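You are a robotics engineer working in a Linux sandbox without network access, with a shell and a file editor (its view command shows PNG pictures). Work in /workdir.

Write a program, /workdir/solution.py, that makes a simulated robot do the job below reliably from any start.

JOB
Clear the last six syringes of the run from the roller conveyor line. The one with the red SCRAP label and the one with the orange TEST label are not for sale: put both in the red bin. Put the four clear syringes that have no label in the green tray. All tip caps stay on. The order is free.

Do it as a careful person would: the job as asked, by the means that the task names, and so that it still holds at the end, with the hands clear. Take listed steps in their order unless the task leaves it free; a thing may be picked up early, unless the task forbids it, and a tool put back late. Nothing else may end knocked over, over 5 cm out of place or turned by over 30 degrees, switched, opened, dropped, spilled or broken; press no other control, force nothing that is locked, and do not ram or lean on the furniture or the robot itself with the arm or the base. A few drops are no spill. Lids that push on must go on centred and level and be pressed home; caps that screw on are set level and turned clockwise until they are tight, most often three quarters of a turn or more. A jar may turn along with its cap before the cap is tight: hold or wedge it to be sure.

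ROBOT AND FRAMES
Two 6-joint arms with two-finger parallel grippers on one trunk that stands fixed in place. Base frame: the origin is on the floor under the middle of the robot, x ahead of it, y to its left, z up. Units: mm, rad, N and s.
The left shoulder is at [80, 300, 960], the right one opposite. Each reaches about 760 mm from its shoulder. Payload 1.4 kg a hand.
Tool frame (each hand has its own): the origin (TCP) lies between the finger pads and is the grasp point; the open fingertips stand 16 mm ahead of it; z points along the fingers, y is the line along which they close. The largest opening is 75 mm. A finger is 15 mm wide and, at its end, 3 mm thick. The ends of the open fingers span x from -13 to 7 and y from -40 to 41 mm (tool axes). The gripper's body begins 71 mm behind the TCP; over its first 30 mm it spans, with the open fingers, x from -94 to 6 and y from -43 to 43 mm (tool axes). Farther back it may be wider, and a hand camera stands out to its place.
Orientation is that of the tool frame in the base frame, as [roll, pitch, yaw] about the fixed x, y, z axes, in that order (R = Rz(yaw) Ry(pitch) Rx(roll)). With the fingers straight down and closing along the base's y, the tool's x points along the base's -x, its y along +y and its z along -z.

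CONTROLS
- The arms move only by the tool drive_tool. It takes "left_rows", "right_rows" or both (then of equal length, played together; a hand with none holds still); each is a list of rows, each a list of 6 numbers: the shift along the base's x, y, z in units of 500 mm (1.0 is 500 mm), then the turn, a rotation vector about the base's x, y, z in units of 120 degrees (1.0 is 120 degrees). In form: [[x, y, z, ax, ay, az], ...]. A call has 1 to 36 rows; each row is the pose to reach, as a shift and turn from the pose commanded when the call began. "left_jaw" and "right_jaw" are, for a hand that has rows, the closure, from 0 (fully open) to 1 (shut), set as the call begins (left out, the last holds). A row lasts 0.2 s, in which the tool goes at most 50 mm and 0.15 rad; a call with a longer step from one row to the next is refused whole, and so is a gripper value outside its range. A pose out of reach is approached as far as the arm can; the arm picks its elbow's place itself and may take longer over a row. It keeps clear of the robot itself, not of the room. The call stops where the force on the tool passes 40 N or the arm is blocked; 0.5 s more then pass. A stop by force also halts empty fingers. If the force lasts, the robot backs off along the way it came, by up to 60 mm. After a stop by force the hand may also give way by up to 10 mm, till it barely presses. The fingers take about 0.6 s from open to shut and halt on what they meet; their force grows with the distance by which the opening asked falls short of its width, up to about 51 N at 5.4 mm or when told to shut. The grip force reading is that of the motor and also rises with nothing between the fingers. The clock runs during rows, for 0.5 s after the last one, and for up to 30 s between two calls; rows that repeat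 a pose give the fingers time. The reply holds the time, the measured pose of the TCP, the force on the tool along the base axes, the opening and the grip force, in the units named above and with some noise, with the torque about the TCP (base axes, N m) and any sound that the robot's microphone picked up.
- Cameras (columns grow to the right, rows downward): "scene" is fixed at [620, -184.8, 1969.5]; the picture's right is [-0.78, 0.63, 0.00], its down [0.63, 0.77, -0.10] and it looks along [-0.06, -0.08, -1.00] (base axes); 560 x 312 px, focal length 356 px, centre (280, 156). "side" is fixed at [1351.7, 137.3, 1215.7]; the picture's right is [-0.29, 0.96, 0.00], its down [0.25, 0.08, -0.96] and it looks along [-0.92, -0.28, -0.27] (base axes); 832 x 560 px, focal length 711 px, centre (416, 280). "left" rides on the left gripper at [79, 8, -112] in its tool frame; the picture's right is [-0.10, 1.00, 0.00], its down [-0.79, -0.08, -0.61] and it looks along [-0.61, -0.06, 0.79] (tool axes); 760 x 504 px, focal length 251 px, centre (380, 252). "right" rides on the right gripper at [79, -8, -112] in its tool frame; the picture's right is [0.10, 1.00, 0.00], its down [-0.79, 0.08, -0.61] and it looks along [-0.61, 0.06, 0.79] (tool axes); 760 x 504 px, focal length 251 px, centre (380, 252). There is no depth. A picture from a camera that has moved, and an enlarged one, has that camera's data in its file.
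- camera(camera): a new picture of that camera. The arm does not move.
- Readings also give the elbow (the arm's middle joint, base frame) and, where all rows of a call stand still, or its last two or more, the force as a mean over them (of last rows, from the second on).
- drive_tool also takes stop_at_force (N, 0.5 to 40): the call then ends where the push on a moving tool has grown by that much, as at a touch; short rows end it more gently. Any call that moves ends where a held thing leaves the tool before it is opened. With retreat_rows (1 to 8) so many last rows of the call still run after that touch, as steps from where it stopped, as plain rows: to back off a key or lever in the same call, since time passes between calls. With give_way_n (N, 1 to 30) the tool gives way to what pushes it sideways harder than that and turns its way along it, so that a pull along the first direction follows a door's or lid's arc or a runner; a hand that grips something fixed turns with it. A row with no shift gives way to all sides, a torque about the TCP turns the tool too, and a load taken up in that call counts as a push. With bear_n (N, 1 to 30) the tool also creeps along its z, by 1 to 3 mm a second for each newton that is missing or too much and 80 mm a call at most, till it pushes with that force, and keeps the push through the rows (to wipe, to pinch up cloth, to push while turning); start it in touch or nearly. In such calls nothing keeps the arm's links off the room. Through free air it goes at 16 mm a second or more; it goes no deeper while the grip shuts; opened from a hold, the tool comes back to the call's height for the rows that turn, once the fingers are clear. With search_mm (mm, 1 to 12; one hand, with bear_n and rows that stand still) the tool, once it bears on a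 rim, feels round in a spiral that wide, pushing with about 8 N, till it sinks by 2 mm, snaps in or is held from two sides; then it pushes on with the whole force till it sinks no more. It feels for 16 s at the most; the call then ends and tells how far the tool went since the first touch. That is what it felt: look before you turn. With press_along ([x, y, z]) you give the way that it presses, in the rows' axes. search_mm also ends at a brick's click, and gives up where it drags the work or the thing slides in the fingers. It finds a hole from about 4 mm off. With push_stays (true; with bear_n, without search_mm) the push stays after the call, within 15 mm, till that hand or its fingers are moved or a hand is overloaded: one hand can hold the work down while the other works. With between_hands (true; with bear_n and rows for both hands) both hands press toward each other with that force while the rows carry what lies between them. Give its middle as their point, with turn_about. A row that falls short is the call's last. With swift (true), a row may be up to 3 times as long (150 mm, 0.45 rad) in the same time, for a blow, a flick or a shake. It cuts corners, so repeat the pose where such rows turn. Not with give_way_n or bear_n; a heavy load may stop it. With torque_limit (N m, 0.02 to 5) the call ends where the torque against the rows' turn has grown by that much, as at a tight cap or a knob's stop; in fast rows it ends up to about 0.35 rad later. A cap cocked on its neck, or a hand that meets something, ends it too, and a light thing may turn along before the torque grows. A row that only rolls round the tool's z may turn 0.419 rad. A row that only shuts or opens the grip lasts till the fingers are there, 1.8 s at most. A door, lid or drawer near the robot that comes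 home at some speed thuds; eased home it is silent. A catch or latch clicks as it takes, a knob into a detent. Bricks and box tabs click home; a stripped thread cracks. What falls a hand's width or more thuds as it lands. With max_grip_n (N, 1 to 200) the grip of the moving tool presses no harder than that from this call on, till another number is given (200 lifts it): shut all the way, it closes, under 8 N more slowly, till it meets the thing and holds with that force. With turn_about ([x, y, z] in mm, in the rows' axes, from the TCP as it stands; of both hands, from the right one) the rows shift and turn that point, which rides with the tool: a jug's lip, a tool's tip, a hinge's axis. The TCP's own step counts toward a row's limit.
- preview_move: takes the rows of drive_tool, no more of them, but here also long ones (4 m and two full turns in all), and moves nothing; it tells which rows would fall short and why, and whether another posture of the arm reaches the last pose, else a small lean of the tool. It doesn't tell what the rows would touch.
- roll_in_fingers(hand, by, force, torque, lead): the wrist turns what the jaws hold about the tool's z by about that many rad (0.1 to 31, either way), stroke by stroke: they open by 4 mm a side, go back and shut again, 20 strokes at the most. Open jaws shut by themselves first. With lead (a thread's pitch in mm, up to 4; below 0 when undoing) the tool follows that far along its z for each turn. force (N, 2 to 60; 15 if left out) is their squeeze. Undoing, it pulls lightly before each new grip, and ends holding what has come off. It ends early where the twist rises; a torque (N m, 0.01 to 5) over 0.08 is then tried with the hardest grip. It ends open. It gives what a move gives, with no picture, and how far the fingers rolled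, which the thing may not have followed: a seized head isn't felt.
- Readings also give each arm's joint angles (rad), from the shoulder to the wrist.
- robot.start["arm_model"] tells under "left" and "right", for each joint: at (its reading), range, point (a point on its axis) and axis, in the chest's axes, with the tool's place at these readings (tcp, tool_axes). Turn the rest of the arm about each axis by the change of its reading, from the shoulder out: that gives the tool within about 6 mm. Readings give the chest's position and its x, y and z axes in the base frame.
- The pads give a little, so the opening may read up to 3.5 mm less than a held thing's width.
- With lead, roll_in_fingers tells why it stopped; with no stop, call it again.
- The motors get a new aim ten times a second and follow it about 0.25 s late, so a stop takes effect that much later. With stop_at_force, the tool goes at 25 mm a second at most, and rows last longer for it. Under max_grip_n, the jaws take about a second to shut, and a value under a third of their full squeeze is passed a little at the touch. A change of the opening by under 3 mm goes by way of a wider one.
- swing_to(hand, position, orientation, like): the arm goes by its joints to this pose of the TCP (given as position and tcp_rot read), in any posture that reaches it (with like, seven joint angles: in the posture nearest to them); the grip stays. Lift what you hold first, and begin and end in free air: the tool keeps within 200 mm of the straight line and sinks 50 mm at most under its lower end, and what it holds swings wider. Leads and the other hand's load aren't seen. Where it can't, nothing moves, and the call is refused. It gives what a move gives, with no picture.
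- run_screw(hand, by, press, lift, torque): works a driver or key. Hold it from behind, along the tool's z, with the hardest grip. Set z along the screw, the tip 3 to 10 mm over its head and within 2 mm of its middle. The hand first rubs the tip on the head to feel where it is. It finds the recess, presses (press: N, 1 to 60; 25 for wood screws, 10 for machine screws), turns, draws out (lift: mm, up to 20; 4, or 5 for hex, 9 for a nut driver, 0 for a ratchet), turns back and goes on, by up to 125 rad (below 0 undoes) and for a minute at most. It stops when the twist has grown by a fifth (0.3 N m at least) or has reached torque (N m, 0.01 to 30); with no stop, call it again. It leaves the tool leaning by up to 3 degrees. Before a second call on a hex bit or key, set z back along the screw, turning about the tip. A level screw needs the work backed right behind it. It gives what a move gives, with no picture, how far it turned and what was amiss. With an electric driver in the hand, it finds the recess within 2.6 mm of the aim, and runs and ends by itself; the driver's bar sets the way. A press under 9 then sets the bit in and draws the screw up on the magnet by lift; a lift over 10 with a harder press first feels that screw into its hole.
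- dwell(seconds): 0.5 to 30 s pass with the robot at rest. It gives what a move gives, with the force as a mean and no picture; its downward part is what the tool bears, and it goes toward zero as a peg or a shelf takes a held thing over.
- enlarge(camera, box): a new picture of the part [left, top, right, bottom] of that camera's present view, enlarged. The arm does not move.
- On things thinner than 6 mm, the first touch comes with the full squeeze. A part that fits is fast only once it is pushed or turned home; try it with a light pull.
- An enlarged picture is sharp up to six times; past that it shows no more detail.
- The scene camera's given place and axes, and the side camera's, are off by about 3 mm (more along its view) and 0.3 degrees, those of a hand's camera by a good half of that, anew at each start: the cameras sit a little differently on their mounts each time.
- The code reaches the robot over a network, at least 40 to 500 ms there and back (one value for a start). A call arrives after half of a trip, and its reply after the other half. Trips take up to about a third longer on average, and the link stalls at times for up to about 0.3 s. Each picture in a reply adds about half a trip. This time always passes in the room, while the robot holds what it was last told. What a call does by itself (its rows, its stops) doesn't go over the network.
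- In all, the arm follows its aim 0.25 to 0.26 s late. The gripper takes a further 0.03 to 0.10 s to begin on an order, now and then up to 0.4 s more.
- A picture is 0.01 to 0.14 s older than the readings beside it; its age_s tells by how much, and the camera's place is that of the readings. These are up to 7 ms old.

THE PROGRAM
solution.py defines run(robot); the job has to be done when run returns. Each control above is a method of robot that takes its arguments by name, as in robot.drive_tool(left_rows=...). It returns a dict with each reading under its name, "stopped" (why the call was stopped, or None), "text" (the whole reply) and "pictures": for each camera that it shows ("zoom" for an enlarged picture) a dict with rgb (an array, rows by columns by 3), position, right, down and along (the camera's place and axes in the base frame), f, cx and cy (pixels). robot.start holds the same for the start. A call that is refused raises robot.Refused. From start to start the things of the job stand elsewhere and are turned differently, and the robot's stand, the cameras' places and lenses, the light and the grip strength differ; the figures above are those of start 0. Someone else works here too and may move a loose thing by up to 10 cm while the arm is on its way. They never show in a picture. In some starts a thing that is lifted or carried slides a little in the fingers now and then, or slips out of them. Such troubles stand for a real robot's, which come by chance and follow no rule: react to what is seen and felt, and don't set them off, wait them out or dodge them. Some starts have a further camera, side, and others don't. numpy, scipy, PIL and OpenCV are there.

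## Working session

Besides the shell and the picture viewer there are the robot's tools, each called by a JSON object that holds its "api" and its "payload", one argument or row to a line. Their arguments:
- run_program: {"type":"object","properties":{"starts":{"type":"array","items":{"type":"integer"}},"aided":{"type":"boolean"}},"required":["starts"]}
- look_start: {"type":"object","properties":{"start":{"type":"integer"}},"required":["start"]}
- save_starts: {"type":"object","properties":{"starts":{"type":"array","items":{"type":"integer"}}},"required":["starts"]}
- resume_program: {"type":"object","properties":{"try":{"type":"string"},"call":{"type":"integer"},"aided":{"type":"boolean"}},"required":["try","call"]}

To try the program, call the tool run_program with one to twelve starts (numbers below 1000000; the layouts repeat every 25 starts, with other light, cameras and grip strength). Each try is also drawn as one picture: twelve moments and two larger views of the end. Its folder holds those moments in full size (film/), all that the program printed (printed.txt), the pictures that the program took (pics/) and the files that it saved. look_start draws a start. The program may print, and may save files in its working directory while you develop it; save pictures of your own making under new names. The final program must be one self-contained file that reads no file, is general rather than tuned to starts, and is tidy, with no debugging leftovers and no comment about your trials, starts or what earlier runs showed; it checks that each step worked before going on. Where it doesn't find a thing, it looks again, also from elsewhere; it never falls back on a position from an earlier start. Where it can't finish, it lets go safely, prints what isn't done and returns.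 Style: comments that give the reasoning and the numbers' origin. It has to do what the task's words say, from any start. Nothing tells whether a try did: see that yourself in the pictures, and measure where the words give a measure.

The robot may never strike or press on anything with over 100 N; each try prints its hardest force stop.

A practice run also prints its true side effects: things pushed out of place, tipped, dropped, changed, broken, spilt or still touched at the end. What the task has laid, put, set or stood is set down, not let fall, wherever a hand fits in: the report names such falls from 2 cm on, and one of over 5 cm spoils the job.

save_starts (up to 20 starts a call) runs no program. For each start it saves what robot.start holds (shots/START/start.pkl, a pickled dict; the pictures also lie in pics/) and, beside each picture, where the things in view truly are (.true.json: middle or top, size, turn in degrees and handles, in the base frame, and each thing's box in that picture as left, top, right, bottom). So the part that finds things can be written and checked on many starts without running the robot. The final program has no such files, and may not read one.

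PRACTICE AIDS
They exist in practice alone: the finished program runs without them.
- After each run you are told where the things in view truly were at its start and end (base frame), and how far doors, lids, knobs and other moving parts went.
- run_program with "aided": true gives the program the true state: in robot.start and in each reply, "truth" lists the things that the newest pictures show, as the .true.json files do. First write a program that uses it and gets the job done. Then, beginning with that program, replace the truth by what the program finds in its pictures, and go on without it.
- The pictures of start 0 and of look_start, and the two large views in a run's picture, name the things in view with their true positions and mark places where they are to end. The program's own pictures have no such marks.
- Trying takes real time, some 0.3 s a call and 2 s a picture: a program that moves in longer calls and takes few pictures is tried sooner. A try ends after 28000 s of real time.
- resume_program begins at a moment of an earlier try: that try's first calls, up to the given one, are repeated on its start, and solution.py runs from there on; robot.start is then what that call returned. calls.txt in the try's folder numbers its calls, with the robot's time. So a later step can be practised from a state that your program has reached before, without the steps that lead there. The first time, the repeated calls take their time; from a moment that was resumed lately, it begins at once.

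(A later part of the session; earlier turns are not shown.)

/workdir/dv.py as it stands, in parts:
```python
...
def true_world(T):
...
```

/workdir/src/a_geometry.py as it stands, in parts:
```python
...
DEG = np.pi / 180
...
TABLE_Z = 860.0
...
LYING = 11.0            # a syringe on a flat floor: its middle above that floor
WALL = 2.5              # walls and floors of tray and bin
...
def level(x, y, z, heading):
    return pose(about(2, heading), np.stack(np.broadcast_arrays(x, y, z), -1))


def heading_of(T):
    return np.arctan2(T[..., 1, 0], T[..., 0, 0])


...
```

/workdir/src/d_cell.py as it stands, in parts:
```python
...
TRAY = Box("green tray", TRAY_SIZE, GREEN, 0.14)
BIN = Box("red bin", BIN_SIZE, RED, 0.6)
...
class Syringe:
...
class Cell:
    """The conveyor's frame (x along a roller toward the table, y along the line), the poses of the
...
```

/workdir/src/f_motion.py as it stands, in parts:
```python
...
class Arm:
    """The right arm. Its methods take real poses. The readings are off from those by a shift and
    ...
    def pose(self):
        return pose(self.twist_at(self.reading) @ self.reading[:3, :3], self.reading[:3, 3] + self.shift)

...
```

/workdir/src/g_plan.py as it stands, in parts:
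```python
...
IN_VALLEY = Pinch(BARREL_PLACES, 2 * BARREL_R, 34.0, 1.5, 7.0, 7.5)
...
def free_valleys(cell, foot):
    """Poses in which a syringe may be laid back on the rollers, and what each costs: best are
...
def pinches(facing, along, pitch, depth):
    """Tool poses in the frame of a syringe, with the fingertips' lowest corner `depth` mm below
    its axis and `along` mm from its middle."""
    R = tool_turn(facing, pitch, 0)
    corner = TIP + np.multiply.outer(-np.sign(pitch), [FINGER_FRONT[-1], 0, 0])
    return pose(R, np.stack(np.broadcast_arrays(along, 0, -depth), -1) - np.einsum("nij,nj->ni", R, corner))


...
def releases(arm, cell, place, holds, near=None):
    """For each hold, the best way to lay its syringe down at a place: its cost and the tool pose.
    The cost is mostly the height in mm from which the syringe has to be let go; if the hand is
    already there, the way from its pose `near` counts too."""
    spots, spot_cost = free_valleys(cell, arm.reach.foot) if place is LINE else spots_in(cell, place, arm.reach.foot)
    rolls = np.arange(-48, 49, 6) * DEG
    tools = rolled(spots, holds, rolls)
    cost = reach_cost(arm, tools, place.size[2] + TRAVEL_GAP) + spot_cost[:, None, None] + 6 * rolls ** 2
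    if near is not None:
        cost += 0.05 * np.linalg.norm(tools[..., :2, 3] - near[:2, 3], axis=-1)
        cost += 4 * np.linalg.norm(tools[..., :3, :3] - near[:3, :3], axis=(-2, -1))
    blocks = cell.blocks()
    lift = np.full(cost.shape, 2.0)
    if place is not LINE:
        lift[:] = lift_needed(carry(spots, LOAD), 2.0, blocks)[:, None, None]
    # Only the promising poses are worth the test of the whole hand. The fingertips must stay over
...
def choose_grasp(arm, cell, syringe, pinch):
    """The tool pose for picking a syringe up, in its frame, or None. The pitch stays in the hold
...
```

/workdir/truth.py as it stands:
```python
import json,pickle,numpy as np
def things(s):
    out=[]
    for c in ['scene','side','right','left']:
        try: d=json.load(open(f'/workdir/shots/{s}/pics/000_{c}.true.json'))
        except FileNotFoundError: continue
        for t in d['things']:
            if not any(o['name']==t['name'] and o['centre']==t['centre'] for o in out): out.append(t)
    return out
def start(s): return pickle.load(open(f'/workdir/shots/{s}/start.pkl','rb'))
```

{"api": "run_program", "payload": {
  "starts": [302,303,304,305,308,309,312,315,316,317]
}}

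```text
start 302: the program ran to its end; ended at 315 s after 190 calls; force stops 0; side effects: none; picture: runs/022_start302/film.png
truly, at the start (base frame, mm): syringe middle [471.0, -568.0, 890.0], turned 0.0 degrees; syringe tray middle [585.0, -330.0, 870.0], turned 90.0 degrees; syringe middle [344.0, -567.0, 890.0], turned 0.0 degrees; syringe middle [281.0, -566.0, 890.0], turned 0.0 degrees; syringe middle [217.0, -567.0, 890.0], turned 0.0 degrees; test syringe middle [408.0, -563.0, 890.0], turned 180.0 degrees; reject bin middle [570.0, -168.0, 897.0], turned 79.0 degrees; scrap syringe middle [154.0, -563.0, 890.0], turned 180.0 degrees; syringe plunger middle [154.0, -584.0, 890.0], slid to -0.0 (shut 0.0, open 66.0); tip cap middle [153.0, -497.0, 890.0], turned 180.0 degrees; syringe plunger middle [217.0, -588.0, 890.0], slid to 0.0 (shut 0.0, open 66.0); tip cap middle [217.0, -501.0, 891.0], turned 0.0 degrees; syringe plunger middle [281.0, -587.0, 890.0], slid to 0.0 (shut 0.0, open 66.0); tip cap middle [281.0, -500.0, 891.0], turned 0.0 degrees; roller chain middle [296.0, -560.0, 879.0], slid to -0.0 (shut -4.0, open 36.0); syringe plunger middle [344.0, -588.0, 890.0], slid to -0.0 (shut 0.0, open 66.0)
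truly, at the end (base frame, mm): syringe middle [595.0, -348.0, 875.0], turned 90.0 degrees; syringe tray middle [585.0, -330.0, 870.0], turned 90.0 degrees; syringe middle [594.0, -309.0, 875.0], turned 87.0 degrees; syringe middle [597.0, -376.0, 875.0], turned 87.0 degrees; syringe middle [591.0, -279.0, 875.0], turned 91.0 degrees; test syringe middle [593.0, -133.0, 875.0], turned -99.0 degrees; reject bin middle [570.0, -168.0, 897.0], turned 79.0 degrees; scrap syringe middle [583.0, -166.0, 875.0], turned -101.0 degrees; tip cap middle [518.0, -155.0, 872.0], turned -101.0 degrees; tip cap middle [528.0, -122.0, 872.0], turned -99.0 degrees; tip cap middle [525.0, -279.0, 872.0], turned 91.0 degrees; tip cap middle [528.0, -310.0, 872.0], turned 87.0 degrees; syringe plunger middle [604.0, -170.0, 876.0], slid to -0.0 (shut 0.0, open 66.0); syringe plunger middle [614.0, -136.0, 876.0], slid to -0.0 (shut 0.0, open 66.0); sponge middle [680.0, -20.0, 876.0]; tip cap middle [529.0, -348.0, 872.0], turned 90.0 degrees
truly, parts that move: syringe plunger slides from 0 (shut) to 66 (open) mm: -0 at the start, -0 to -0 on the way, -0 at the end; roller chain slides from -4 (shut) to 36 (open) mm: -0 at the start, -0 to -0 on the way, -0 at the end; speed dial turns from 0 (shut) to 100 (open) degrees: 50 at the start, 50 to 50 on the way, 50 at the end; conveyor emergency stop slides from 0 (shut) to 8 (open) mm: 0 at the start, 0 to 0 on the way, 0 at the end
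Done: 4 of 4 syringes seen in the green tray.
Done: 2 of 2 syringes seen in the red bin.

start 303: the program ran to its end; ended at 261 s after 200 calls; force stops 0; side effects: none; picture: runs/022_start303/film.png
truly, at the start (base frame, mm): syringe middle [521.0, -568.0, 890.0], turned 0.0 degrees; syringe tray middle [622.0, -354.0, 872.0], turned -80.0 degrees; syringe middle [394.0, -567.0, 890.0], turned 0.0 degrees; syringe middle [331.0, -566.0, 890.0], turned 0.0 degrees; syringe middle [267.0, -567.0, 890.0], turned 0.0 degrees; test syringe middle [458.0, -563.0, 890.0], turned 180.0 degrees; reject bin middle [614.0, -161.0, 897.0], turned -86.0 degrees; scrap syringe middle [204.0, -563.0, 890.0], turned 180.0 degrees; tip cap middle [203.0, -497.0, 890.0], turned 180.0 degrees; syringe plunger middle [204.0, -584.0, 890.0], slid to -0.0 (shut 0.0, open 66.0); tip cap middle [267.0, -501.0, 891.0], turned 0.0 degrees; syringe plunger middle [267.0, -588.0, 890.0], slid to 0.0 (shut 0.0, open 66.0); tip cap middle [331.0, -500.0, 891.0], turned 0.0 degrees; syringe plunger middle [331.0, -587.0, 890.0], slid to 0.0 (shut 0.0, open 66.0); roller chain middle [346.0, -560.0, 879.0], slid to -0.0 (shut -4.0, open 36.0); tip cap middle [394.0, -501.0, 891.0], turned 0.0 degrees
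truly, at the end (base frame, mm): syringe middle [635.0, -355.0, 875.0], turned 101.0 degrees; syringe tray middle [620.0, -344.0, 870.0], turned -81.0 degrees; syringe middle [624.0, -293.0, 875.0], turned 96.0 degrees; syringe middle [635.0, -395.0, 875.0], turned 99.0 degrees; syringe middle [626.0, -325.0, 875.0], turned 103.0 degrees; test syringe middle [622.0, -157.0, 875.0], turned 85.0 degrees; reject bin middle [614.0, -161.0, 897.0], turned -85.0 degrees; scrap syringe middle [630.0, -198.0, 875.0], turned -86.0 degrees; tip cap middle [556.0, -161.0, 872.0], turned 85.0 degrees; tip cap middle [564.0, -201.0, 872.0], turned -86.0 degrees; tip cap middle [558.0, -302.0, 872.0], turned 96.0 degrees; tip cap middle [562.0, -339.0, 872.0], turned 103.0 degrees
truly, parts that move: syringe plunger slides from 0 (shut) to 66 (open) mm: -0 at the start, -0 to -0 on the way, -0 at the end; roller chain slides from -4 (shut) to 36 (open) mm: -0 at the start, -0 to -0 on the way, -0 at the end; conveyor emergency stop slides from 0 (shut) to 8 (open) mm: 0 at the start, 0 to 0 on the way, 0 at the end; speed dial turns from 0 (shut) to 100 (open) degrees: 50 at the start, 50 to 50 on the way, 50 at the end
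Done: 4 of 4 syringes seen in the green tray.
Done: 2 of 2 syringes seen in the red bin.

start 304: the program ran to its end; ended at 335 s after 262 calls; force stops 0; side effects: none; picture: runs/022_start304/film.png
truly, at the start (base frame, mm): syringe middle [521.0, -568.0, 890.0], turned 0.0 degrees; syringe tray middle [616.0, -343.0, 872.0], turned 68.0 degrees; syringe middle [394.0, -567.0, 890.0], turned 0.0 degrees; syringe middle [331.0, -566.0, 890.0], turned 0.0 degrees; syringe middle [267.0, -567.0, 890.0], turned 0.0 degrees; test syringe middle [458.0, -563.0, 890.0], turned 180.0 degrees; reject bin middle [704.0, -154.0, 897.0], turned 92.0 degrees; scrap syringe middle [204.0, -563.0, 890.0], turned 180.0 degrees; syringe plunger middle [204.0, -584.0, 890.0], slid to -0.0 (shut 0.0, open 66.0); tip cap middle [203.0, -497.0, 890.0], turned 180.0 degrees; tip cap middle [267.0, -501.0, 891.0], turned 0.0 degrees; syringe plunger middle [267.0, -588.0, 890.0], slid to 0.0 (shut 0.0, open 66.0); tip cap middle [331.0, -500.0, 891.0], turned 0.0 degrees; syringe plunger middle [331.0, -587.0, 890.0], slid to 0.0 (shut 0.0, open 66.0); roller chain middle [346.0, -560.0, 879.0], slid to -0.0 (shut -4.0, open 36.0); tip cap middle [394.0, -501.0, 891.0], turned 0.0 degrees
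truly, at the end (base frame, mm): syringe middle [633.0, -325.0, 876.0], turned 68.0 degrees; syringe tray middle [616.0, -343.0, 872.0], turned 68.0 degrees; syringe middle [619.0, -355.0, 877.0], turned 66.0 degrees; syringe middle [605.0, -386.0, 878.0], turned 59.0 degrees; syringe middle [648.0, -296.0, 875.0], turned 68.0 degrees; test syringe middle [718.0, -133.0, 875.0], turned -90.0 degrees; reject bin middle [704.0, -154.0, 897.0], turned 92.0 degrees; scrap syringe middle [712.0, -165.0, 875.0], turned -87.0 degrees; tip cap middle [572.0, -300.0, 873.0], turned 68.0 degrees; tip cap middle [587.0, -271.0, 873.0], turned 68.0 degrees; tip cap middle [557.0, -331.0, 874.0], turned 66.0 degrees; tip cap middle [543.0, -361.0, 875.0], turned 59.0 degrees
truly, parts that move: syringe plunger slides from 0 (shut) to 66 (open) mm: -0 at the start, -0 to -0 on the way, -0 at the end; roller chain slides from -4 (shut) to 36 (open) mm: -0 at the start, -0 to -0 on the way, -0 at the end; conveyor emergency stop slides from 0 (shut) to 8 (open) mm: 0 at the start, 0 to 0 on the way, 0 at the end; speed dial turns from 0 (shut) to 100 (open) degrees: 50 at the start, 50 to 50 on the way, 50 at the end
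Backing off, since the red bin is out of reach.
Backing off, since the red bin is out of reach.
Backing off, since the red bin is out of reach.
Done: 4 of 4 syringes seen in the green tray.
Done: 2 of 2 syringes seen in the red bin.

start 305: the program ran to its end; ended at 256 s after 206 calls; force stops 0; side effects: none; picture: runs/022_start305/film.png
truly, at the start (base frame, mm): syringe middle [521.0, -568.0, 890.0], turned 0.0 degrees; syringe tray middle [608.0, -349.0, 870.0], turned -97.0 degrees; syringe middle [394.0, -567.0, 890.0], turned 0.0 degrees; syringe middle [331.0, -566.0, 890.0], turned 0.0 degrees; syringe middle [267.0, -567.0, 890.0], turned 0.0 degrees; test syringe middle [458.0, -563.0, 890.0], turned 180.0 degrees; reject bin middle [635.0, -175.0, 897.0], turned 90.0 degrees; scrap syringe middle [204.0, -563.0, 890.0], turned 180.0 degrees; syringe plunger middle [204.0, -584.0, 890.0], slid to -0.0 (shut 0.0, open 66.0); tip cap middle [203.0, -497.0, 890.0], turned 180.0 degrees; syringe plunger middle [267.0, -588.0, 890.0], slid to 0.0 (shut 0.0, open 66.0); tip cap middle [267.0, -501.0, 891.0], turned 0.0 degrees; syringe plunger middle [331.0, -587.0, 890.0], slid to 0.0 (shut 0.0, open 66.0); tip cap middle [331.0, -500.0, 891.0], turned 0.0 degrees; roller chain middle [346.0, -560.0, 879.0], slid to -0.0 (shut -4.0, open 36.0); syringe plunger middle [394.0, -588.0, 890.0], slid to -0.0 (shut 0.0, open 66.0)
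truly, at the end (base frame, mm): syringe middle [616.0, -331.0, 875.0], turned 84.0 degrees; syringe tray middle [608.0, -349.0, 870.0], turned -97.0 degrees; syringe middle [615.0, -366.0, 875.0], turned 81.0 degrees; syringe middle [612.0, -395.0, 875.0], turned 77.0 degrees; syringe middle [621.0, -301.0, 875.0], turned 85.0 degrees; test syringe middle [650.0, -173.0, 875.0], turned -84.0 degrees; reject bin middle [635.0, -175.0, 897.0], turned 90.0 degrees; scrap syringe middle [642.0, -135.0, 875.0], turned -89.0 degrees; tip cap middle [576.0, -135.0, 872.0], turned -89.0 degrees; tip cap middle [584.0, -174.0, 872.0], turned -84.0 degrees; tip cap middle [555.0, -293.0, 872.0], turned 85.0 degrees; tip cap middle [551.0, -323.0, 872.0], turned 84.0 degrees; tip cap middle [550.0, -358.0, 872.0], turned 81.0 degrees
truly, parts that move: syringe plunger slides from 0 (shut) to 66 (open) mm: -0 at the start, -0 to -0 on the way, -0 at the end; roller chain slides from -4 (shut) to 36 (open) mm: -0 at the start, -0 to -0 on the way, -0 at the end; conveyor emergency stop slides from 0 (shut) to 8 (open) mm: 0 at the start, 0 to 0 on the way, 0 at the end; speed dial turns from 0 (shut) to 100 (open) degrees: 50 at the start, 50 to 50 on the way, 50 at the end
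Done: 4 of 4 syringes seen in the green tray.
Done: 2 of 2 syringes seen in the red bin.

start 308: the program ran to its end; ended at 325 s after 195 calls; force stops 0; side effects: none; picture: runs/022_start308/film.png
truly, at the start (base frame, mm): syringe middle [521.0, -568.0, 890.0], turned 0.0 degrees; syringe tray middle [613.0, -341.0, 870.0], turned 106.0 degrees; syringe middle [394.0, -567.0, 890.0], turned 0.0 degrees; syringe middle [331.0, -566.0, 890.0], turned 0.0 degrees; syringe middle [267.0, -567.0, 890.0], turned 0.0 degrees; test syringe middle [458.0, -563.0, 890.0], turned 180.0 degrees; reject bin middle [635.0, -175.0, 897.0], turned 90.0 degrees; scrap syringe middle [204.0, -563.0, 890.0], turned 180.0 degrees; tip cap middle [203.0, -497.0, 890.0], turned 180.0 degrees; syringe plunger middle [204.0, -584.0, 890.0], slid to -0.0 (shut 0.0, open 66.0); tip cap middle [267.0, -501.0, 891.0], turned 0.0 degrees; syringe plunger middle [267.0, -588.0, 890.0], slid to 0.0 (shut 0.0, open 66.0); tip cap middle [331.0, -500.0, 891.0], turned 0.0 degrees; syringe plunger middle [331.0, -587.0, 890.0], slid to 0.0 (shut 0.0, open 66.0); roller chain middle [346.0, -560.0, 879.0], slid to -0.0 (shut -4.0, open 36.0); tip cap middle [394.0, -501.0, 891.0], turned 0.0 degrees
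truly, at the end (base frame, mm): syringe middle [627.0, -353.0, 875.0], turned 108.0 degrees; syringe tray middle [613.0, -341.0, 870.0], turned 107.0 degrees; syringe middle [617.0, -321.0, 875.0], turned 105.0 degrees; syringe middle [603.0, -289.0, 875.0], turned 96.0 degrees; syringe middle [639.0, -386.0, 875.0], turned 108.0 degrees; test syringe middle [647.0, -162.0, 875.0], turned -85.0 degrees; reject bin middle [635.0, -175.0, 897.0], turned 90.0 degrees; scrap syringe middle [648.0, -205.0, 875.0], turned -85.0 degrees; tip cap middle [581.0, -166.0, 872.0], turned -85.0 degrees; tip cap middle [540.0, -308.0, 872.0], turned 95.0 degrees; tip cap middle [583.0, -212.0, 872.0], turned -85.0 degrees; tip cap middle [553.0, -340.0, 872.0], turned 104.0 degrees
truly, parts that move: syringe plunger slides from 0 (shut) to 66 (open) mm: -0 at the start, -0 to -0 on the way, -0 at the end; roller chain slides from -4 (shut) to 36 (open) mm: -0 at the start, -0 to -0 on the way, -0 at the end; speed dial turns from 0 (shut) to 100 (open) degrees: 50 at the start, 50 to 50 on the way, 50 at the end; conveyor emergency stop slides from 0 (shut) to 8 (open) mm: 0 at the start, 0 to 0 on the way, 0 at the end
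Done: 4 of 4 syringes seen in the green tray.
Done: 2 of 2 syringes seen in the red bin.

start 309: the program ran to its end; ended at 303 s after 202 calls; force stops 0; side effects: none; picture: runs/022_start309/film.png
truly, at the start (base frame, mm): syringe middle [521.0, -618.0, 890.0], turned 0.0 degrees; syringe tray middle [619.0, -377.0, 870.0], turned -109.0 degrees; syringe middle [394.0, -617.0, 890.0], turned 0.0 degrees; syringe middle [331.0, -616.0, 890.0], turned 0.0 degrees; syringe middle [267.0, -617.0, 890.0], turned 0.0 degrees; test syringe middle [458.0, -613.0, 890.0], turned 180.0 degrees; reject bin middle [599.0, -142.0, 897.0], turned -176.0 degrees; scrap syringe middle [204.0, -613.0, 890.0], turned 180.0 degrees; tip cap middle [203.0, -547.0, 890.0], turned 180.0 degrees; syringe plunger middle [204.0, -634.0, 890.0], slid to -0.0 (shut 0.0, open 66.0); tip cap middle [267.0, -551.0, 891.0], turned 0.0 degrees; syringe plunger middle [267.0, -638.0, 890.0], slid to 0.0 (shut 0.0, open 66.0); tip cap middle [331.0, -550.0, 891.0], turned 0.0 degrees; syringe plunger middle [331.0, -637.0, 890.0], slid to 0.0 (shut 0.0, open 66.0); roller chain middle [346.0, -610.0, 879.0], slid to -0.0 (shut -4.0, open 36.0); tip cap middle [394.0, -551.0, 891.0], turned 0.0 degrees
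truly, at the end (base frame, mm): syringe middle [633.0, -363.0, 875.0], turned 73.0 degrees; syringe tray middle [619.0, -376.0, 870.0], turned -109.0 degrees; syringe middle [620.0, -399.0, 875.0], turned 70.0 degrees; syringe middle [643.0, -328.0, 875.0], turned 67.0 degrees; syringe middle [611.0, -423.0, 875.0], turned 72.0 degrees; test syringe middle [637.0, -127.0, 875.0], turned 5.0 degrees; reject bin middle [599.0, -142.0, 897.0], turned -176.0 degrees; scrap syringe middle [606.0, -148.0, 875.0], turned -176.0 degrees; tip cap middle [603.0, -82.0, 872.0], turned -176.0 degrees; syringe plunger middle [607.0, -169.0, 876.0], slid to 0.0 (shut 0.0, open 66.0); tip cap middle [581.0, -308.0, 872.0], turned 67.0 degrees; syringe plunger middle [635.0, -106.0, 876.0], slid to 0.0 (shut 0.0, open 66.0); tip cap middle [571.0, -341.0, 872.0], turned 73.0 degrees
truly, parts that move: syringe plunger slides from 0 (shut) to 66 (open) mm: -0 at the start, -0 to -0 on the way, 0 at the end; roller chain slides from -4 (shut) to 36 (open) mm: -0 at the start, -0 to -0 on the way, -0 at the end; conveyor emergency stop slides from 0 (shut) to 8 (open) mm: 0 at the start, 0 to 0 on the way, 0 at the end; speed dial turns from 0 (shut) to 100 (open) degrees: 50 at the start, 50 to 50 on the way, 50 at the end
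Done: 4 of 4 syringes seen in the green tray.
Done: 2 of 2 syringes seen in the red bin.

start 312: the program ran to its end; ended at 281 s after 198 calls; force stops 0; side effects: none; picture: runs/022_start312/film.png
truly, at the start (base frame, mm): syringe middle [521.0, -568.0, 890.0], turned 0.0 degrees; syringe tray middle [628.0, -348.0, 872.0], turned -105.0 degrees; syringe middle [394.0, -567.0, 890.0], turned 0.0 degrees; syringe middle [331.0, -566.0, 890.0], turned 0.0 degrees; syringe middle [267.0, -567.0, 890.0], turned 0.0 degrees; test syringe middle [458.0, -563.0, 890.0], turned 180.0 degrees; reject bin middle [635.0, -175.0, 897.0], turned 90.0 degrees; scrap syringe middle [204.0, -563.0, 890.0], turned 180.0 degrees; syringe plunger middle [204.0, -584.0, 890.0], slid to -0.0 (shut 0.0, open 66.0); tip cap middle [203.0, -497.0, 890.0], turned 180.0 degrees; tip cap middle [267.0, -501.0, 891.0], turned 0.0 degrees; syringe plunger middle [267.0, -588.0, 890.0], slid to 0.0 (shut 0.0, open 66.0); syringe plunger middle [331.0, -587.0, 890.0], slid to 0.0 (shut 0.0, open 66.0); tip cap middle [331.0, -500.0, 891.0], turned 0.0 degrees; roller chain middle [346.0, -560.0, 879.0], slid to -0.0 (shut -4.0, open 36.0); tip cap middle [394.0, -501.0, 891.0], turned 0.0 degrees
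truly, at the end (base frame, mm): syringe middle [642.0, -329.0, 876.0], turned 75.0 degrees; syringe tray middle [628.0, -348.0, 872.0], turned -105.0 degrees; syringe middle [634.0, -361.0, 877.0], turned 72.0 degrees; syringe middle [623.0, -394.0, 878.0], turned 64.0 degrees; syringe middle [652.0, -298.0, 875.0], turned 76.0 degrees; test syringe middle [646.0, -161.0, 875.0], turned -86.0 degrees; reject bin middle [635.0, -175.0, 897.0], turned 90.0 degrees; scrap syringe middle [645.0, -202.0, 875.0], turned -85.0 degrees; tip cap middle [580.0, -163.0, 872.0], turned -86.0 degrees; tip cap middle [579.0, -209.0, 872.0], turned -85.0 degrees; tip cap middle [588.0, -281.0, 873.0], turned 76.0 degrees; tip cap middle [578.0, -311.0, 873.0], turned 75.0 degrees; tip cap middle [570.0, -344.0, 874.0], turned 72.0 degrees
truly, parts that move: syringe plunger slides from 0 (shut) to 66 (open) mm: -0 at the start, -0 to -0 on the way, -0 at the end; roller chain slides from -4 (shut) to 36 (open) mm: -0 at the start, -0 to -0 on the way, -0 at the end; conveyor emergency stop slides from 0 (shut) to 8 (open) mm: 0 at the start, 0 to 0 on the way, 0 at the end; speed dial turns from 0 (shut) to 100 (open) degrees: 50 at the start, 50 to 50 on the way, 50 at the end
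Done: 4 of 4 syringes seen in the green tray.
Done: 2 of 2 syringes seen in the red bin.

start 315: the program ran to its end; ended at 283 s after 188 calls; force stops 0; side effects: none; picture: runs/022_start315/film.png
truly, at the start (base frame, mm): syringe middle [471.0, -568.0, 890.0], turned 0.0 degrees; syringe tray middle [575.0, -343.0, 870.0], turned 103.0 degrees; syringe middle [344.0, -567.0, 890.0], turned 0.0 degrees; syringe middle [281.0, -566.0, 890.0], turned 0.0 degrees; syringe middle [217.0, -567.0, 890.0], turned 0.0 degrees; test syringe middle [408.0, -563.0, 890.0], turned 180.0 degrees; reject bin middle [572.0, -168.0, 897.0], turned -96.0 degrees; scrap syringe middle [154.0, -563.0, 890.0], turned 180.0 degrees; tip cap middle [153.0, -497.0, 890.0], turned 180.0 degrees; syringe plunger middle [154.0, -584.0, 890.0], slid to -0.0 (shut 0.0, open 66.0); tip cap middle [217.0, -501.0, 891.0], turned 0.0 degrees; syringe plunger middle [217.0, -588.0, 890.0], slid to 0.0 (shut 0.0, open 66.0); tip cap middle [281.0, -500.0, 891.0], turned 0.0 degrees; syringe plunger middle [281.0, -587.0, 890.0], slid to 0.0 (shut 0.0, open 66.0); roller chain middle [296.0, -560.0, 879.0], slid to -0.0 (shut -4.0, open 36.0); tip cap middle [344.0, -501.0, 891.0], turned 0.0 degrees
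truly, at the end (base frame, mm): syringe middle [586.0, -360.0, 875.0], turned 105.0 degrees; syringe tray middle [575.0, -343.0, 870.0], turned 103.0 degrees; syringe middle [582.0, -329.0, 875.0], turned 103.0 degrees; syringe middle [595.0, -387.0, 875.0], turned 99.0 degrees; syringe middle [570.0, -294.0, 875.0], turned 105.0 degrees; test syringe middle [587.0, -139.0, 875.0], turned -91.0 degrees; reject bin middle [572.0, -168.0, 897.0], turned -96.0 degrees; scrap syringe middle [581.0, -187.0, 875.0], turned -96.0 degrees; tip cap middle [521.0, -133.0, 872.0], turned -91.0 degrees; tip cap middle [516.0, -179.0, 872.0], turned -96.0 degrees; tip cap middle [506.0, -309.0, 872.0], turned 105.0 degrees; tip cap middle [518.0, -345.0, 872.0], turned 103.0 degrees; syringe plunger middle [608.0, -141.0, 876.0], slid to -0.0 (shut 0.0, open 66.0); syringe plunger middle [602.0, -189.0, 876.0], slid to -0.0 (shut 0.0, open 66.0); sponge middle [680.0, -20.0, 876.0]; tip cap middle [522.0, -375.0, 872.0], turned 105.0 degrees
truly, parts that move: syringe plunger slides from 0 (shut) to 66 (open) mm: -0 at the start, -0 to -0 on the way, -0 at the end; roller chain slides from -4 (shut) to 36 (open) mm: -0 at the start, -0 to -0 on the way, -0 at the end; speed dial turns from 0 (shut) to 100 (open) degrees: 50 at the start, 50 to 50 on the way, 50 at the end; conveyor emergency stop slides from 0 (shut) to 8 (open) mm: 0 at the start, 0 to 0 on the way, 0 at the end
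Done: 4 of 4 syringes seen in the green tray.
Done: 2 of 2 syringes seen in the red bin.

start 316: the program ran to its end; ended at 271 s after 203 calls; force stops 0; side effects: none; picture: runs/022_start316/film.png
truly, at the start (base frame, mm): syringe middle [471.0, -568.0, 890.0], turned 0.0 degrees; syringe tray middle [585.0, -330.0, 870.0], turned 90.0 degrees; syringe middle [344.0, -567.0, 890.0], turned 0.0 degrees; syringe middle [281.0, -566.0, 890.0], turned 0.0 degrees; syringe middle [217.0, -567.0, 890.0], turned 0.0 degrees; test syringe middle [408.0, -563.0, 890.0], turned 180.0 degrees; reject bin middle [553.0, -171.0, 897.0], turned 89.0 degrees; scrap syringe middle [154.0, -563.0, 890.0], turned 180.0 degrees; tip cap middle [153.0, -497.0, 890.0], turned 180.0 degrees; syringe plunger middle [154.0, -584.0, 890.0], slid to -0.0 (shut 0.0, open 66.0); tip cap middle [217.0, -501.0, 891.0], turned 0.0 degrees; syringe plunger middle [217.0, -588.0, 890.0], slid to 0.0 (shut 0.0, open 66.0); tip cap middle [281.0, -500.0, 891.0], turned 0.0 degrees; syringe plunger middle [281.0, -587.0, 890.0], slid to 0.0 (shut 0.0, open 66.0); roller chain middle [296.0, -560.0, 879.0], slid to -0.0 (shut -4.0, open 36.0); tip cap middle [344.0, -501.0, 891.0], turned 0.0 degrees
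truly, at the end (base frame, mm): syringe middle [595.0, -308.0, 875.0], turned 91.0 degrees; syringe tray middle [585.0, -330.0, 870.0], turned 90.0 degrees; syringe middle [592.0, -344.0, 875.0], turned 88.0 degrees; syringe middle [592.0, -383.0, 875.0], turned 88.0 degrees; syringe middle [591.0, -277.0, 875.0], turned 91.0 degrees; test syringe middle [564.0, -145.0, 875.0], turned -88.0 degrees; reject bin middle [553.0, -171.0, 897.0], turned 89.0 degrees; scrap syringe middle [564.0, -181.0, 875.0], turned -92.0 degrees; tip cap middle [498.0, -144.0, 872.0], turned -88.0 degrees; tip cap middle [498.0, -180.0, 872.0], turned -92.0 degrees; tip cap middle [525.0, -278.0, 872.0], turned 91.0 degrees; tip cap middle [529.0, -309.0, 872.0], turned 91.0 degrees; syringe plunger middle [585.0, -145.0, 876.0], slid to 0.0 (shut 0.0, open 66.0); syringe plunger middle [585.0, -181.0, 876.0], slid to 0.0 (shut 0.0, open 66.0); tip cap middle [526.0, -345.0, 872.0], turned 88.0 degrees; sponge middle [680.0, -20.0, 876.0]
truly, parts that move: syringe plunger slides from 0 (shut) to 66 (open) mm: -0 at the start, -0 to -0 on the way, 0 at the end; roller chain slides from -4 (shut) to 36 (open) mm: -0 at the start, -0 to -0 on the way, -0 at the end; conveyor emergency stop slides from 0 (shut) to 8 (open) mm: 0 at the start, 0 to 0 on the way, 0 at the end; speed dial turns from 0 (shut) to 100 (open) degrees: 50 at the start, 50 to 50 on the way, 50 at the end
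Done: 4 of 4 syringes seen in the green tray.
Done: 2 of 2 syringes seen in the red bin.

start 317: the program ran to its end; ended at 315 s after 192 calls; force stops 0; side effects: none; picture: runs/022_start317/film.png
truly, at the start (base frame, mm): syringe middle [521.0, -568.0, 890.0], turned 0.0 degrees; syringe tray middle [640.0, -359.0, 870.0], turned 88.0 degrees; syringe middle [394.0, -567.0, 890.0], turned 0.0 degrees; syringe middle [331.0, -566.0, 890.0], turned 0.0 degrees; syringe middle [267.0, -567.0, 890.0], turned 0.0 degrees; test syringe middle [458.0, -563.0, 890.0], turned 180.0 degrees; reject bin middle [635.0, -175.0, 897.0], turned 90.0 degrees; scrap syringe middle [204.0, -563.0, 890.0], turned 180.0 degrees; syringe plunger middle [204.0, -584.0, 890.0], slid to -0.0 (shut 0.0, open 66.0); tip cap middle [203.0, -497.0, 890.0], turned 180.0 degrees; tip cap middle [267.0, -501.0, 891.0], turned 0.0 degrees; syringe plunger middle [267.0, -588.0, 890.0], slid to 0.0 (shut 0.0, open 66.0); tip cap middle [331.0, -500.0, 891.0], turned 0.0 degrees; syringe plunger middle [331.0, -587.0, 890.0], slid to 0.0 (shut 0.0, open 66.0); roller chain middle [346.0, -560.0, 879.0], slid to -0.0 (shut -4.0, open 36.0); tip cap middle [394.0, -501.0, 891.0], turned 0.0 degrees
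truly, at the end (base frame, mm): syringe middle [650.0, -373.0, 875.0], turned 90.0 degrees; syringe tray middle [640.0, -359.0, 870.0], turned 88.0 degrees; syringe middle [652.0, -339.0, 875.0], turned 86.0 degrees; syringe middle [644.0, -413.0, 875.0], turned 87.0 degrees; syringe middle [652.0, -306.0, 875.0], turned 89.0 degrees; test syringe middle [638.0, -154.0, 875.0], turned -88.0 degrees; reject bin middle [635.0, -175.0, 897.0], turned 90.0 degrees; scrap syringe middle [642.0, -203.0, 875.0], turned -85.0 degrees; tip cap middle [573.0, -147.0, 872.0], turned -88.0 degrees; tip cap middle [576.0, -210.0, 872.0], turned -85.0 degrees; tip cap middle [586.0, -304.0, 872.0], turned 89.0 degrees
truly, parts that move: syringe plunger slides from 0 (shut) to 66 (open) mm: -0 at the start, -0 to -0 on the way, 0 at the end; roller chain slides from -4 (shut) to 36 (open) mm: -0 at the start, -0 to -0 on the way, -0 at the end; conveyor emergency stop slides from 0 (shut) to 8 (open) mm: 0 at the start, 0 to 0 on the way, 0 at the end; speed dial turns from 0 (shut) to 100 (open) degrees: 50 at the start, 50 to 50 on the way, 50 at the end
Done: 4 of 4 syringes seen in the green tray.
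Done: 2 of 2 syringes seen in the red bin.
```

View /workdir/runs/022_start304/film.png

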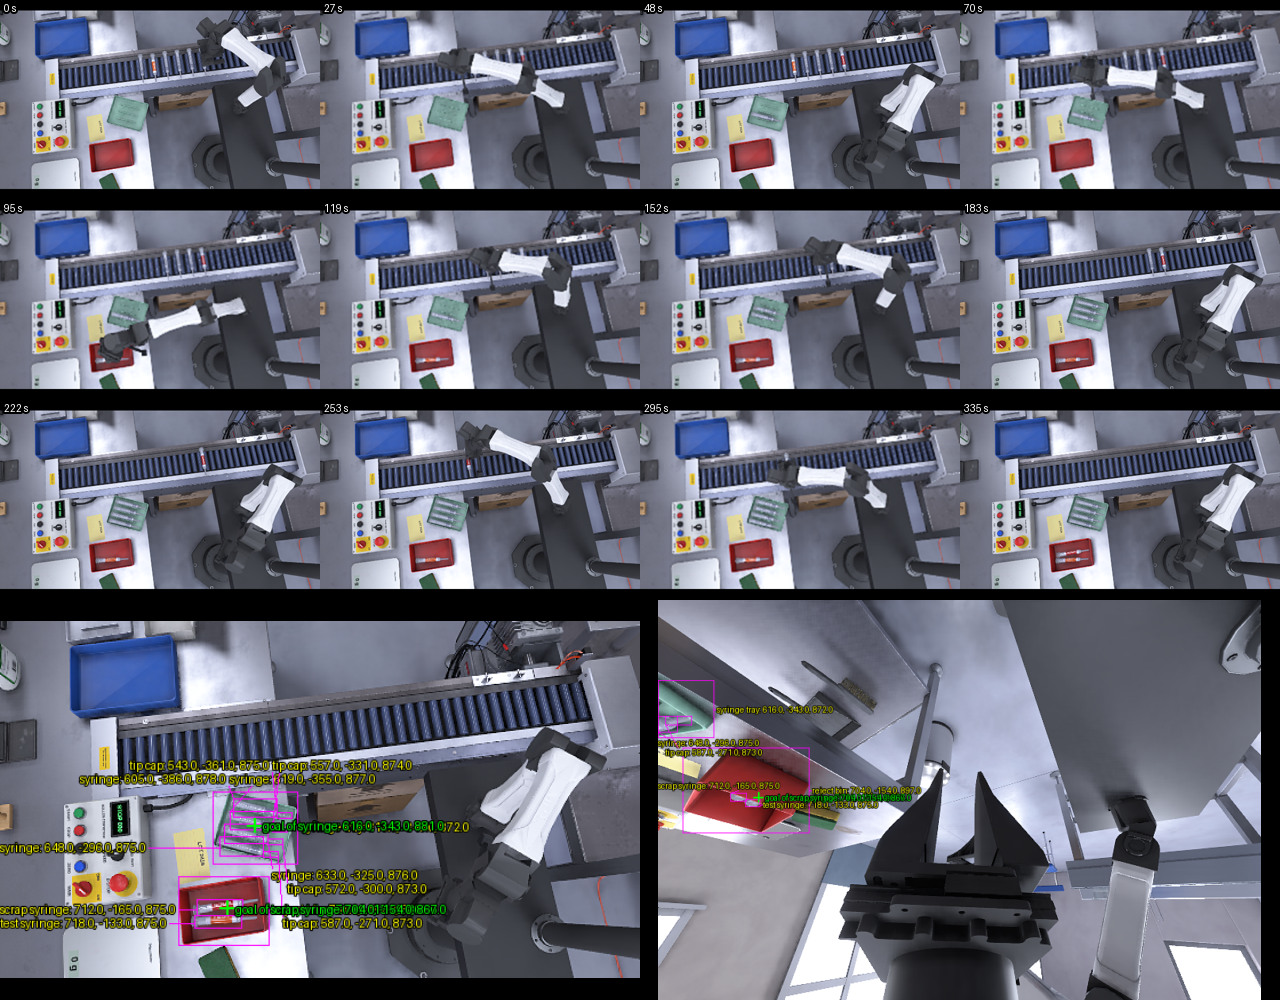

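```bash
cd /workdir; cat t_plan.py; ls runs | grep -e 'start4$' -e 'start29$' -e 'start54$'; for d in runs/017_start54 runs/01*_start29; do echo $d; grep -e release -e chose -e TROU $d/notes.txt | tail -8 | cut -c1-100; done
```

```text
from dv import *
import dv
class R: pass
N=[]
dv.note=lambda *a:N.append(a)
for s in map(int,sys.argv[1:] or range(25)):
    r=R(); r.start=TR.start(s); arm=Arm(r); W=true_world(TR.things(s)); c=Cell(); c.line=W['line']; c.boxes={TRAY:W['tray'],BIN:W['bin']}
    c.syringes=[Syringe(S,n!='syringe') for S,n in W['syr']]; out=[]; t=time.time()
    for y in sorted(c.syringes,key=lambda y:-y.pose[0,3]):
        H=choose_grasp(arm,c,y,IN_VALLEY)
        if H is None: H=choose_grasp(arm,c,y,BY_CAP); out.append("CAP r%d"%N[-1][6]); y.pose=free_valleys(c,arm.reach.foot)[0][free_valleys(c,arm.reach.foot)[1].argmin()]; H=choose_grasp(arm,c,y,IN_VALLEY)
        T=y.pose@H; n=N[-1]; c.syringes.remove(y)
        H0=pinches(np.array([np.pi*(H[0,0]<0)]),np.array([n[1]]),np.array([n[2]*DEG]),1.5)[0]
        cost,TT,sp=releases(arm,c,y.box,H0[None])[0]; b=arm.angles(TT)
        drop=(TT@np.linalg.inv(H0))[2,3]-sp[2,3]
        out.append('%s%.0f,%.0s r%.0f a%.0f s%.0f>r%.0f d%.0f s%.0f'%('B' if y.labelled else 'T',n[2],n[4],n[6],n[1],min(99,arm.reach.slack(T)),b[2]/DEG,drop,min(99,arm.reach.slack(TT)))+('!' if not np.isfinite(cost) else ''))
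        y.pose=sp; c.syringes.append(y)
    print('%2d'%s,'|'.join(out),'%.0fs'%(time.time()-t))
008_start4
012_start29
015_start54
runs/017_start54
runs/012_start29
235.3 release 20 [ 0.   0.  15.5] [-22. -39.   0.] 43.0
239.0 TROUBLE the green tray does not look as expected
250.3 release 20 [ 0.   0.  15.5] [-22. -39.   0.] 43.0
263.5 release 20 [ 0.   0.  15.5] [-22. -39.   0.] 44.0
267.1 release 20 [ 0.   0.  15.5] [-22. -39.   0.] 43.0
303.6 release 109 [ 0.   0.  37.9] [-40. -40. -36.] 26.0
313.7 release 109 [ 0.   0.  37.9] [-40. -40. -36.] 26.0
317.9 release 109 [ 0.   0.  37.8] [-40. -40. -36.] 27.0grep: runs/017_start54/notes.txt: No such file or directory
```

```bash
cd /workdir; cat dv.py | head -20; cat > t_plan.py <<'E'
from dv import *
import dv
class R: pass
N=[]
dv.note=lambda *a:N.append(a)
def plan(arm,c,y):
    H=choose_grasp(arm,c,y,IN_VALLEY)
    if H is None: return None
    n=N[-1]; c.syringes.remove(y)
    H0=pinches(np.array([np.pi*(H[0,0]<0)]),np.array([n[1]]),np.array([n[2]*DEG]),1.5)[0]
    cost,TT=releases(arm,c,y.box,H0[None])[0]; c.syringes.append(y); S=TT@np.linalg.inv(H0)
    drop=S[2,3]-(TABLE_Z+WALL+LYING); S[2,3]-=drop
    return '%s f%d p%.0f a%.0f>d%.0f c%.0f'%('B' if y.labelled else 'T',H[0,0]<0,n[2],n[1],drop,cost),level(*S[:3,3],heading_of(S)),drop
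for s in map(int,sys.argv[1:] or range(25)):
    r=R(); r.start=TR.start(s); arm=Arm(r); W=true_world(TR.things(s)); c=Cell(); c.line=W['line']; c.boxes={TRAY:W['tray'],BIN:W['bin']}
    c.syringes=[Syringe(S,n!='syringe') for S,n in W['syr']]; out=[]
    for y in sorted(c.syringes,key=lambda y:-y.pose[0,3]):
        p=plan(arm,c,y)
        if p is None or p[2]>20:
            if p: out.append(p[0]+' =>')
            v=free_valleys(c,arm.reach.foot); y.pose=v[0][v[1].argmin()]; p=plan(arm,c,y); out.append('RE '+p[0])
        elif y.labelled: out.append(p[0])
        y.pose=p[1]
    print('%2d'%s,'|'.join(out))
E
python t_plan.py
```

```text
import glob,pickle,time,sys
exec(''.join(open(f).read() for f in sorted(glob.glob('/workdir/src/[a-g]_*.py'))))
from tk import sheet,save,lastrun,load
import truth as TR
def draw(view,edges,k=2,crop=None):
    im=cv2.resize(view.rgb,None,fx=k,fy=k,interpolation=cv2.INTER_CUBIC)
    if edges is not None:
        R=responses(view,edges,2)[:,1:4].max(1)
        for p,n,r,rd in zip((view.pixels(edges.points)+.5)*k-.5,edges.normals,R,edges.ridge):
            cv2.circle(im,tuple(np.int32(np.round(p))),1,((0,255,0) if not rd else (0,255,255)) if r>.25 else (255,0,255),-1)
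    return im if crop is None else im[crop[1]*k:crop[3]*k,crop[0]*k:crop[2]*k]
def true_world(T):
    W={'syr':[]}
    ch=[t for t in T if t['name']=='roller chain'][0]; ax=-np.array(ch['axis']); ax=unit(ax); h=np.arctan2(ax[1],ax[0])+np.pi/2
    for t in T:
        if t['name'].endswith('syringe'):
            hh=np.radians(t['yaw'])+np.pi/2; hh=hh if np.cos(hh-h)>0 else hh+np.pi
            W['syr'].append((level(*t['centre'],hh)@level(9.5,0,0,0),t['name']))
        if t['name']=='syringe tray': W['tray']=level(*t['centre'][:2],TABLE_Z,np.radians(t['yaw']+90))
        if t['name']=='reject bin': W['bin']=level(*t['centre'][:2],TABLE_Z,np.radians(t['yaw']+90))
 0 RE T f0 p-45 a22>d8 c15|RE B f0 p-45 a12>d5 c9|B f0 p-45 a12>d11 c15
 1 B f0 p-45 a0>d4 c6|B f0 p-38 a0>d4 c19
 2 B f0 p-30 a0>d4 c6|B f0 p-38 a-15>d4 c6
 3 B f0 p-38 a0>d4 c6|B f0 p-38 a0>d4 c8
 4 B f0 p-45 a0>d28 c79 =>|RE B f0 p-45 a22>d26 c71|B f0 p-38 a0>d37 c104 =>|RE B f0 p-45 a12>d28 c77
 5 B f0 p-45 a0>d4 c6|B f0 p-38 a0>d4 c19
 6 B f0 p-30 a0>d4 c7|B f0 p-38 a0>d4 c6
 7 B f0 p-30 a0>d4 c6|B f0 p-30 a0>d4 c6
 8 B f0 p-45 a0>d4 c6|B f0 p-38 a0>d4 c19
 9 B f0 p-30 a0>d9 c19|B f0 p-7 a-15>d16 c31
10 B f0 p-45 a0>d4 c6|B f0 p-38 a0>d4 c15
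11 B f0 p-22 a-15>d4 c6|B f0 p-15 a-15>d4 c6
12 B f0 p-45 a0>d4 c6|B f0 p-38 a0>d4 c19
13 RE T f0 p-45 a0>d11 c13|RE B f0 p-22 a0>d8 c22|B f0 p-22 a12>d22 c47 =>|RE B f0 p-15 a22>d18 c38
14 B f0 p-38 a0>d10 c18|B f0 p-7 a-15>d16 c36
15 B f0 p-30 a0>d4 c6|B f0 p-38 a-15>d4 c6
16 B f0 p-30 a0>d4 c6|B f0 p-30 a0>d4 c6
17 B f0 p-45 a0>d4 c6|B f0 p-38 a0>d4 c20
18 B f0 p-45 a0>d4 c6|B f0 p-38 a0>d4 c19
19 B f0 p-38 a0>d4 c6|B f0 p-38 a0>d4 c7
20 B f0 p-45 a0>d4 c6|B f0 p-38 a0>d4 c19
21 B f0 p-45 a0>d4 c8|B f0 p-38 a0>d15 c34
22 B f0 p-30 a0>d5 c15|B f0 p-7 a-15>d16 c28
23 B f0 p-45 a-15>d25 c63 =>|RE B f0 p-45 a-15>d25 c63|B f0 p-7 a-15>d33 c82 =>|RE B f0 p-22 a0>d32 c90
24 B f0 p-38 a0>d4 c6|B f0 p-38 a0>d4 c8
```

```bash
cd /workdir; cp src/g_plan.py /tmp/g.bak; for r in 45 20; do sed "s/reach_cost(arm, tools, place.size\[2\] + TRAVEL_GAP)/reach_cost(arm, tools, $r)/" /tmp/g.bak > src/g_plan.py; echo rise $r; python t_plan.py 4 23 13 14; done; cp /tmp/g.bak src/g_plan.py; sed 's/np.arange(-48, 49, 6) \* DEG/np.arange(-48, 49, 3) * DEG/' /tmp/g.bak > src/g_plan.py; echo fine roll;  python t_plan.py 4 23; cp /tmp/g.bak src/g_plan.py
```

```text
rise 45
 4 B f0 p-45 a0>d11 c29|B f0 p-38 a0>d29 c78 =>|RE B f0 p-45 a22>d16 c32
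23 B f0 p-45 a-15>d16 c30|B f0 p-7 a-15>d27 c62 =>|RE B f0 p-22 a12>d29 c68
13 RE T f0 p-45 a12>d10 c12|RE B f0 p-30 a-15>d7 c13|B f0 p-22 a12>d14 c24
14 B f0 p-38 a0>d4 c8|B f0 p-7 a-15>d16 c23
rise 20
 4 B f0 p-45 a0>d4 c21|B f0 p-38 a0>d23 c58 =>|RE B f0 p-45 a12>d11 c23
23 B f0 p-38 a0>d10 c26|B f0 p-38 a0>d22 c51 =>|RE B f0 p-38 a0>d22 c51
13 RE T f0 p-45 a12>d8 c11|RE B f0 p-22 a0>d4 c8|B f0 p-22 a12>d14 c18
14 B f0 p-30 a-15>d4 c7|B f0 p-7 a-15>d11 c17
fine roll
 4 B f0 p-45 a0>d28 c79 =>|RE B f0 p-45 a22>d24 c69|B f0 p-38 a0>d32 c95 =>|RE B f0 p-45 a22>d26 c71
23 B f0 p-45 a-15>d25 c63 =>|RE B f0 p-45 a-15>d25 c63|B f0 p-7 a-15>d33 c82 =>|RE B f0 p-22 a12>d33 c87
```

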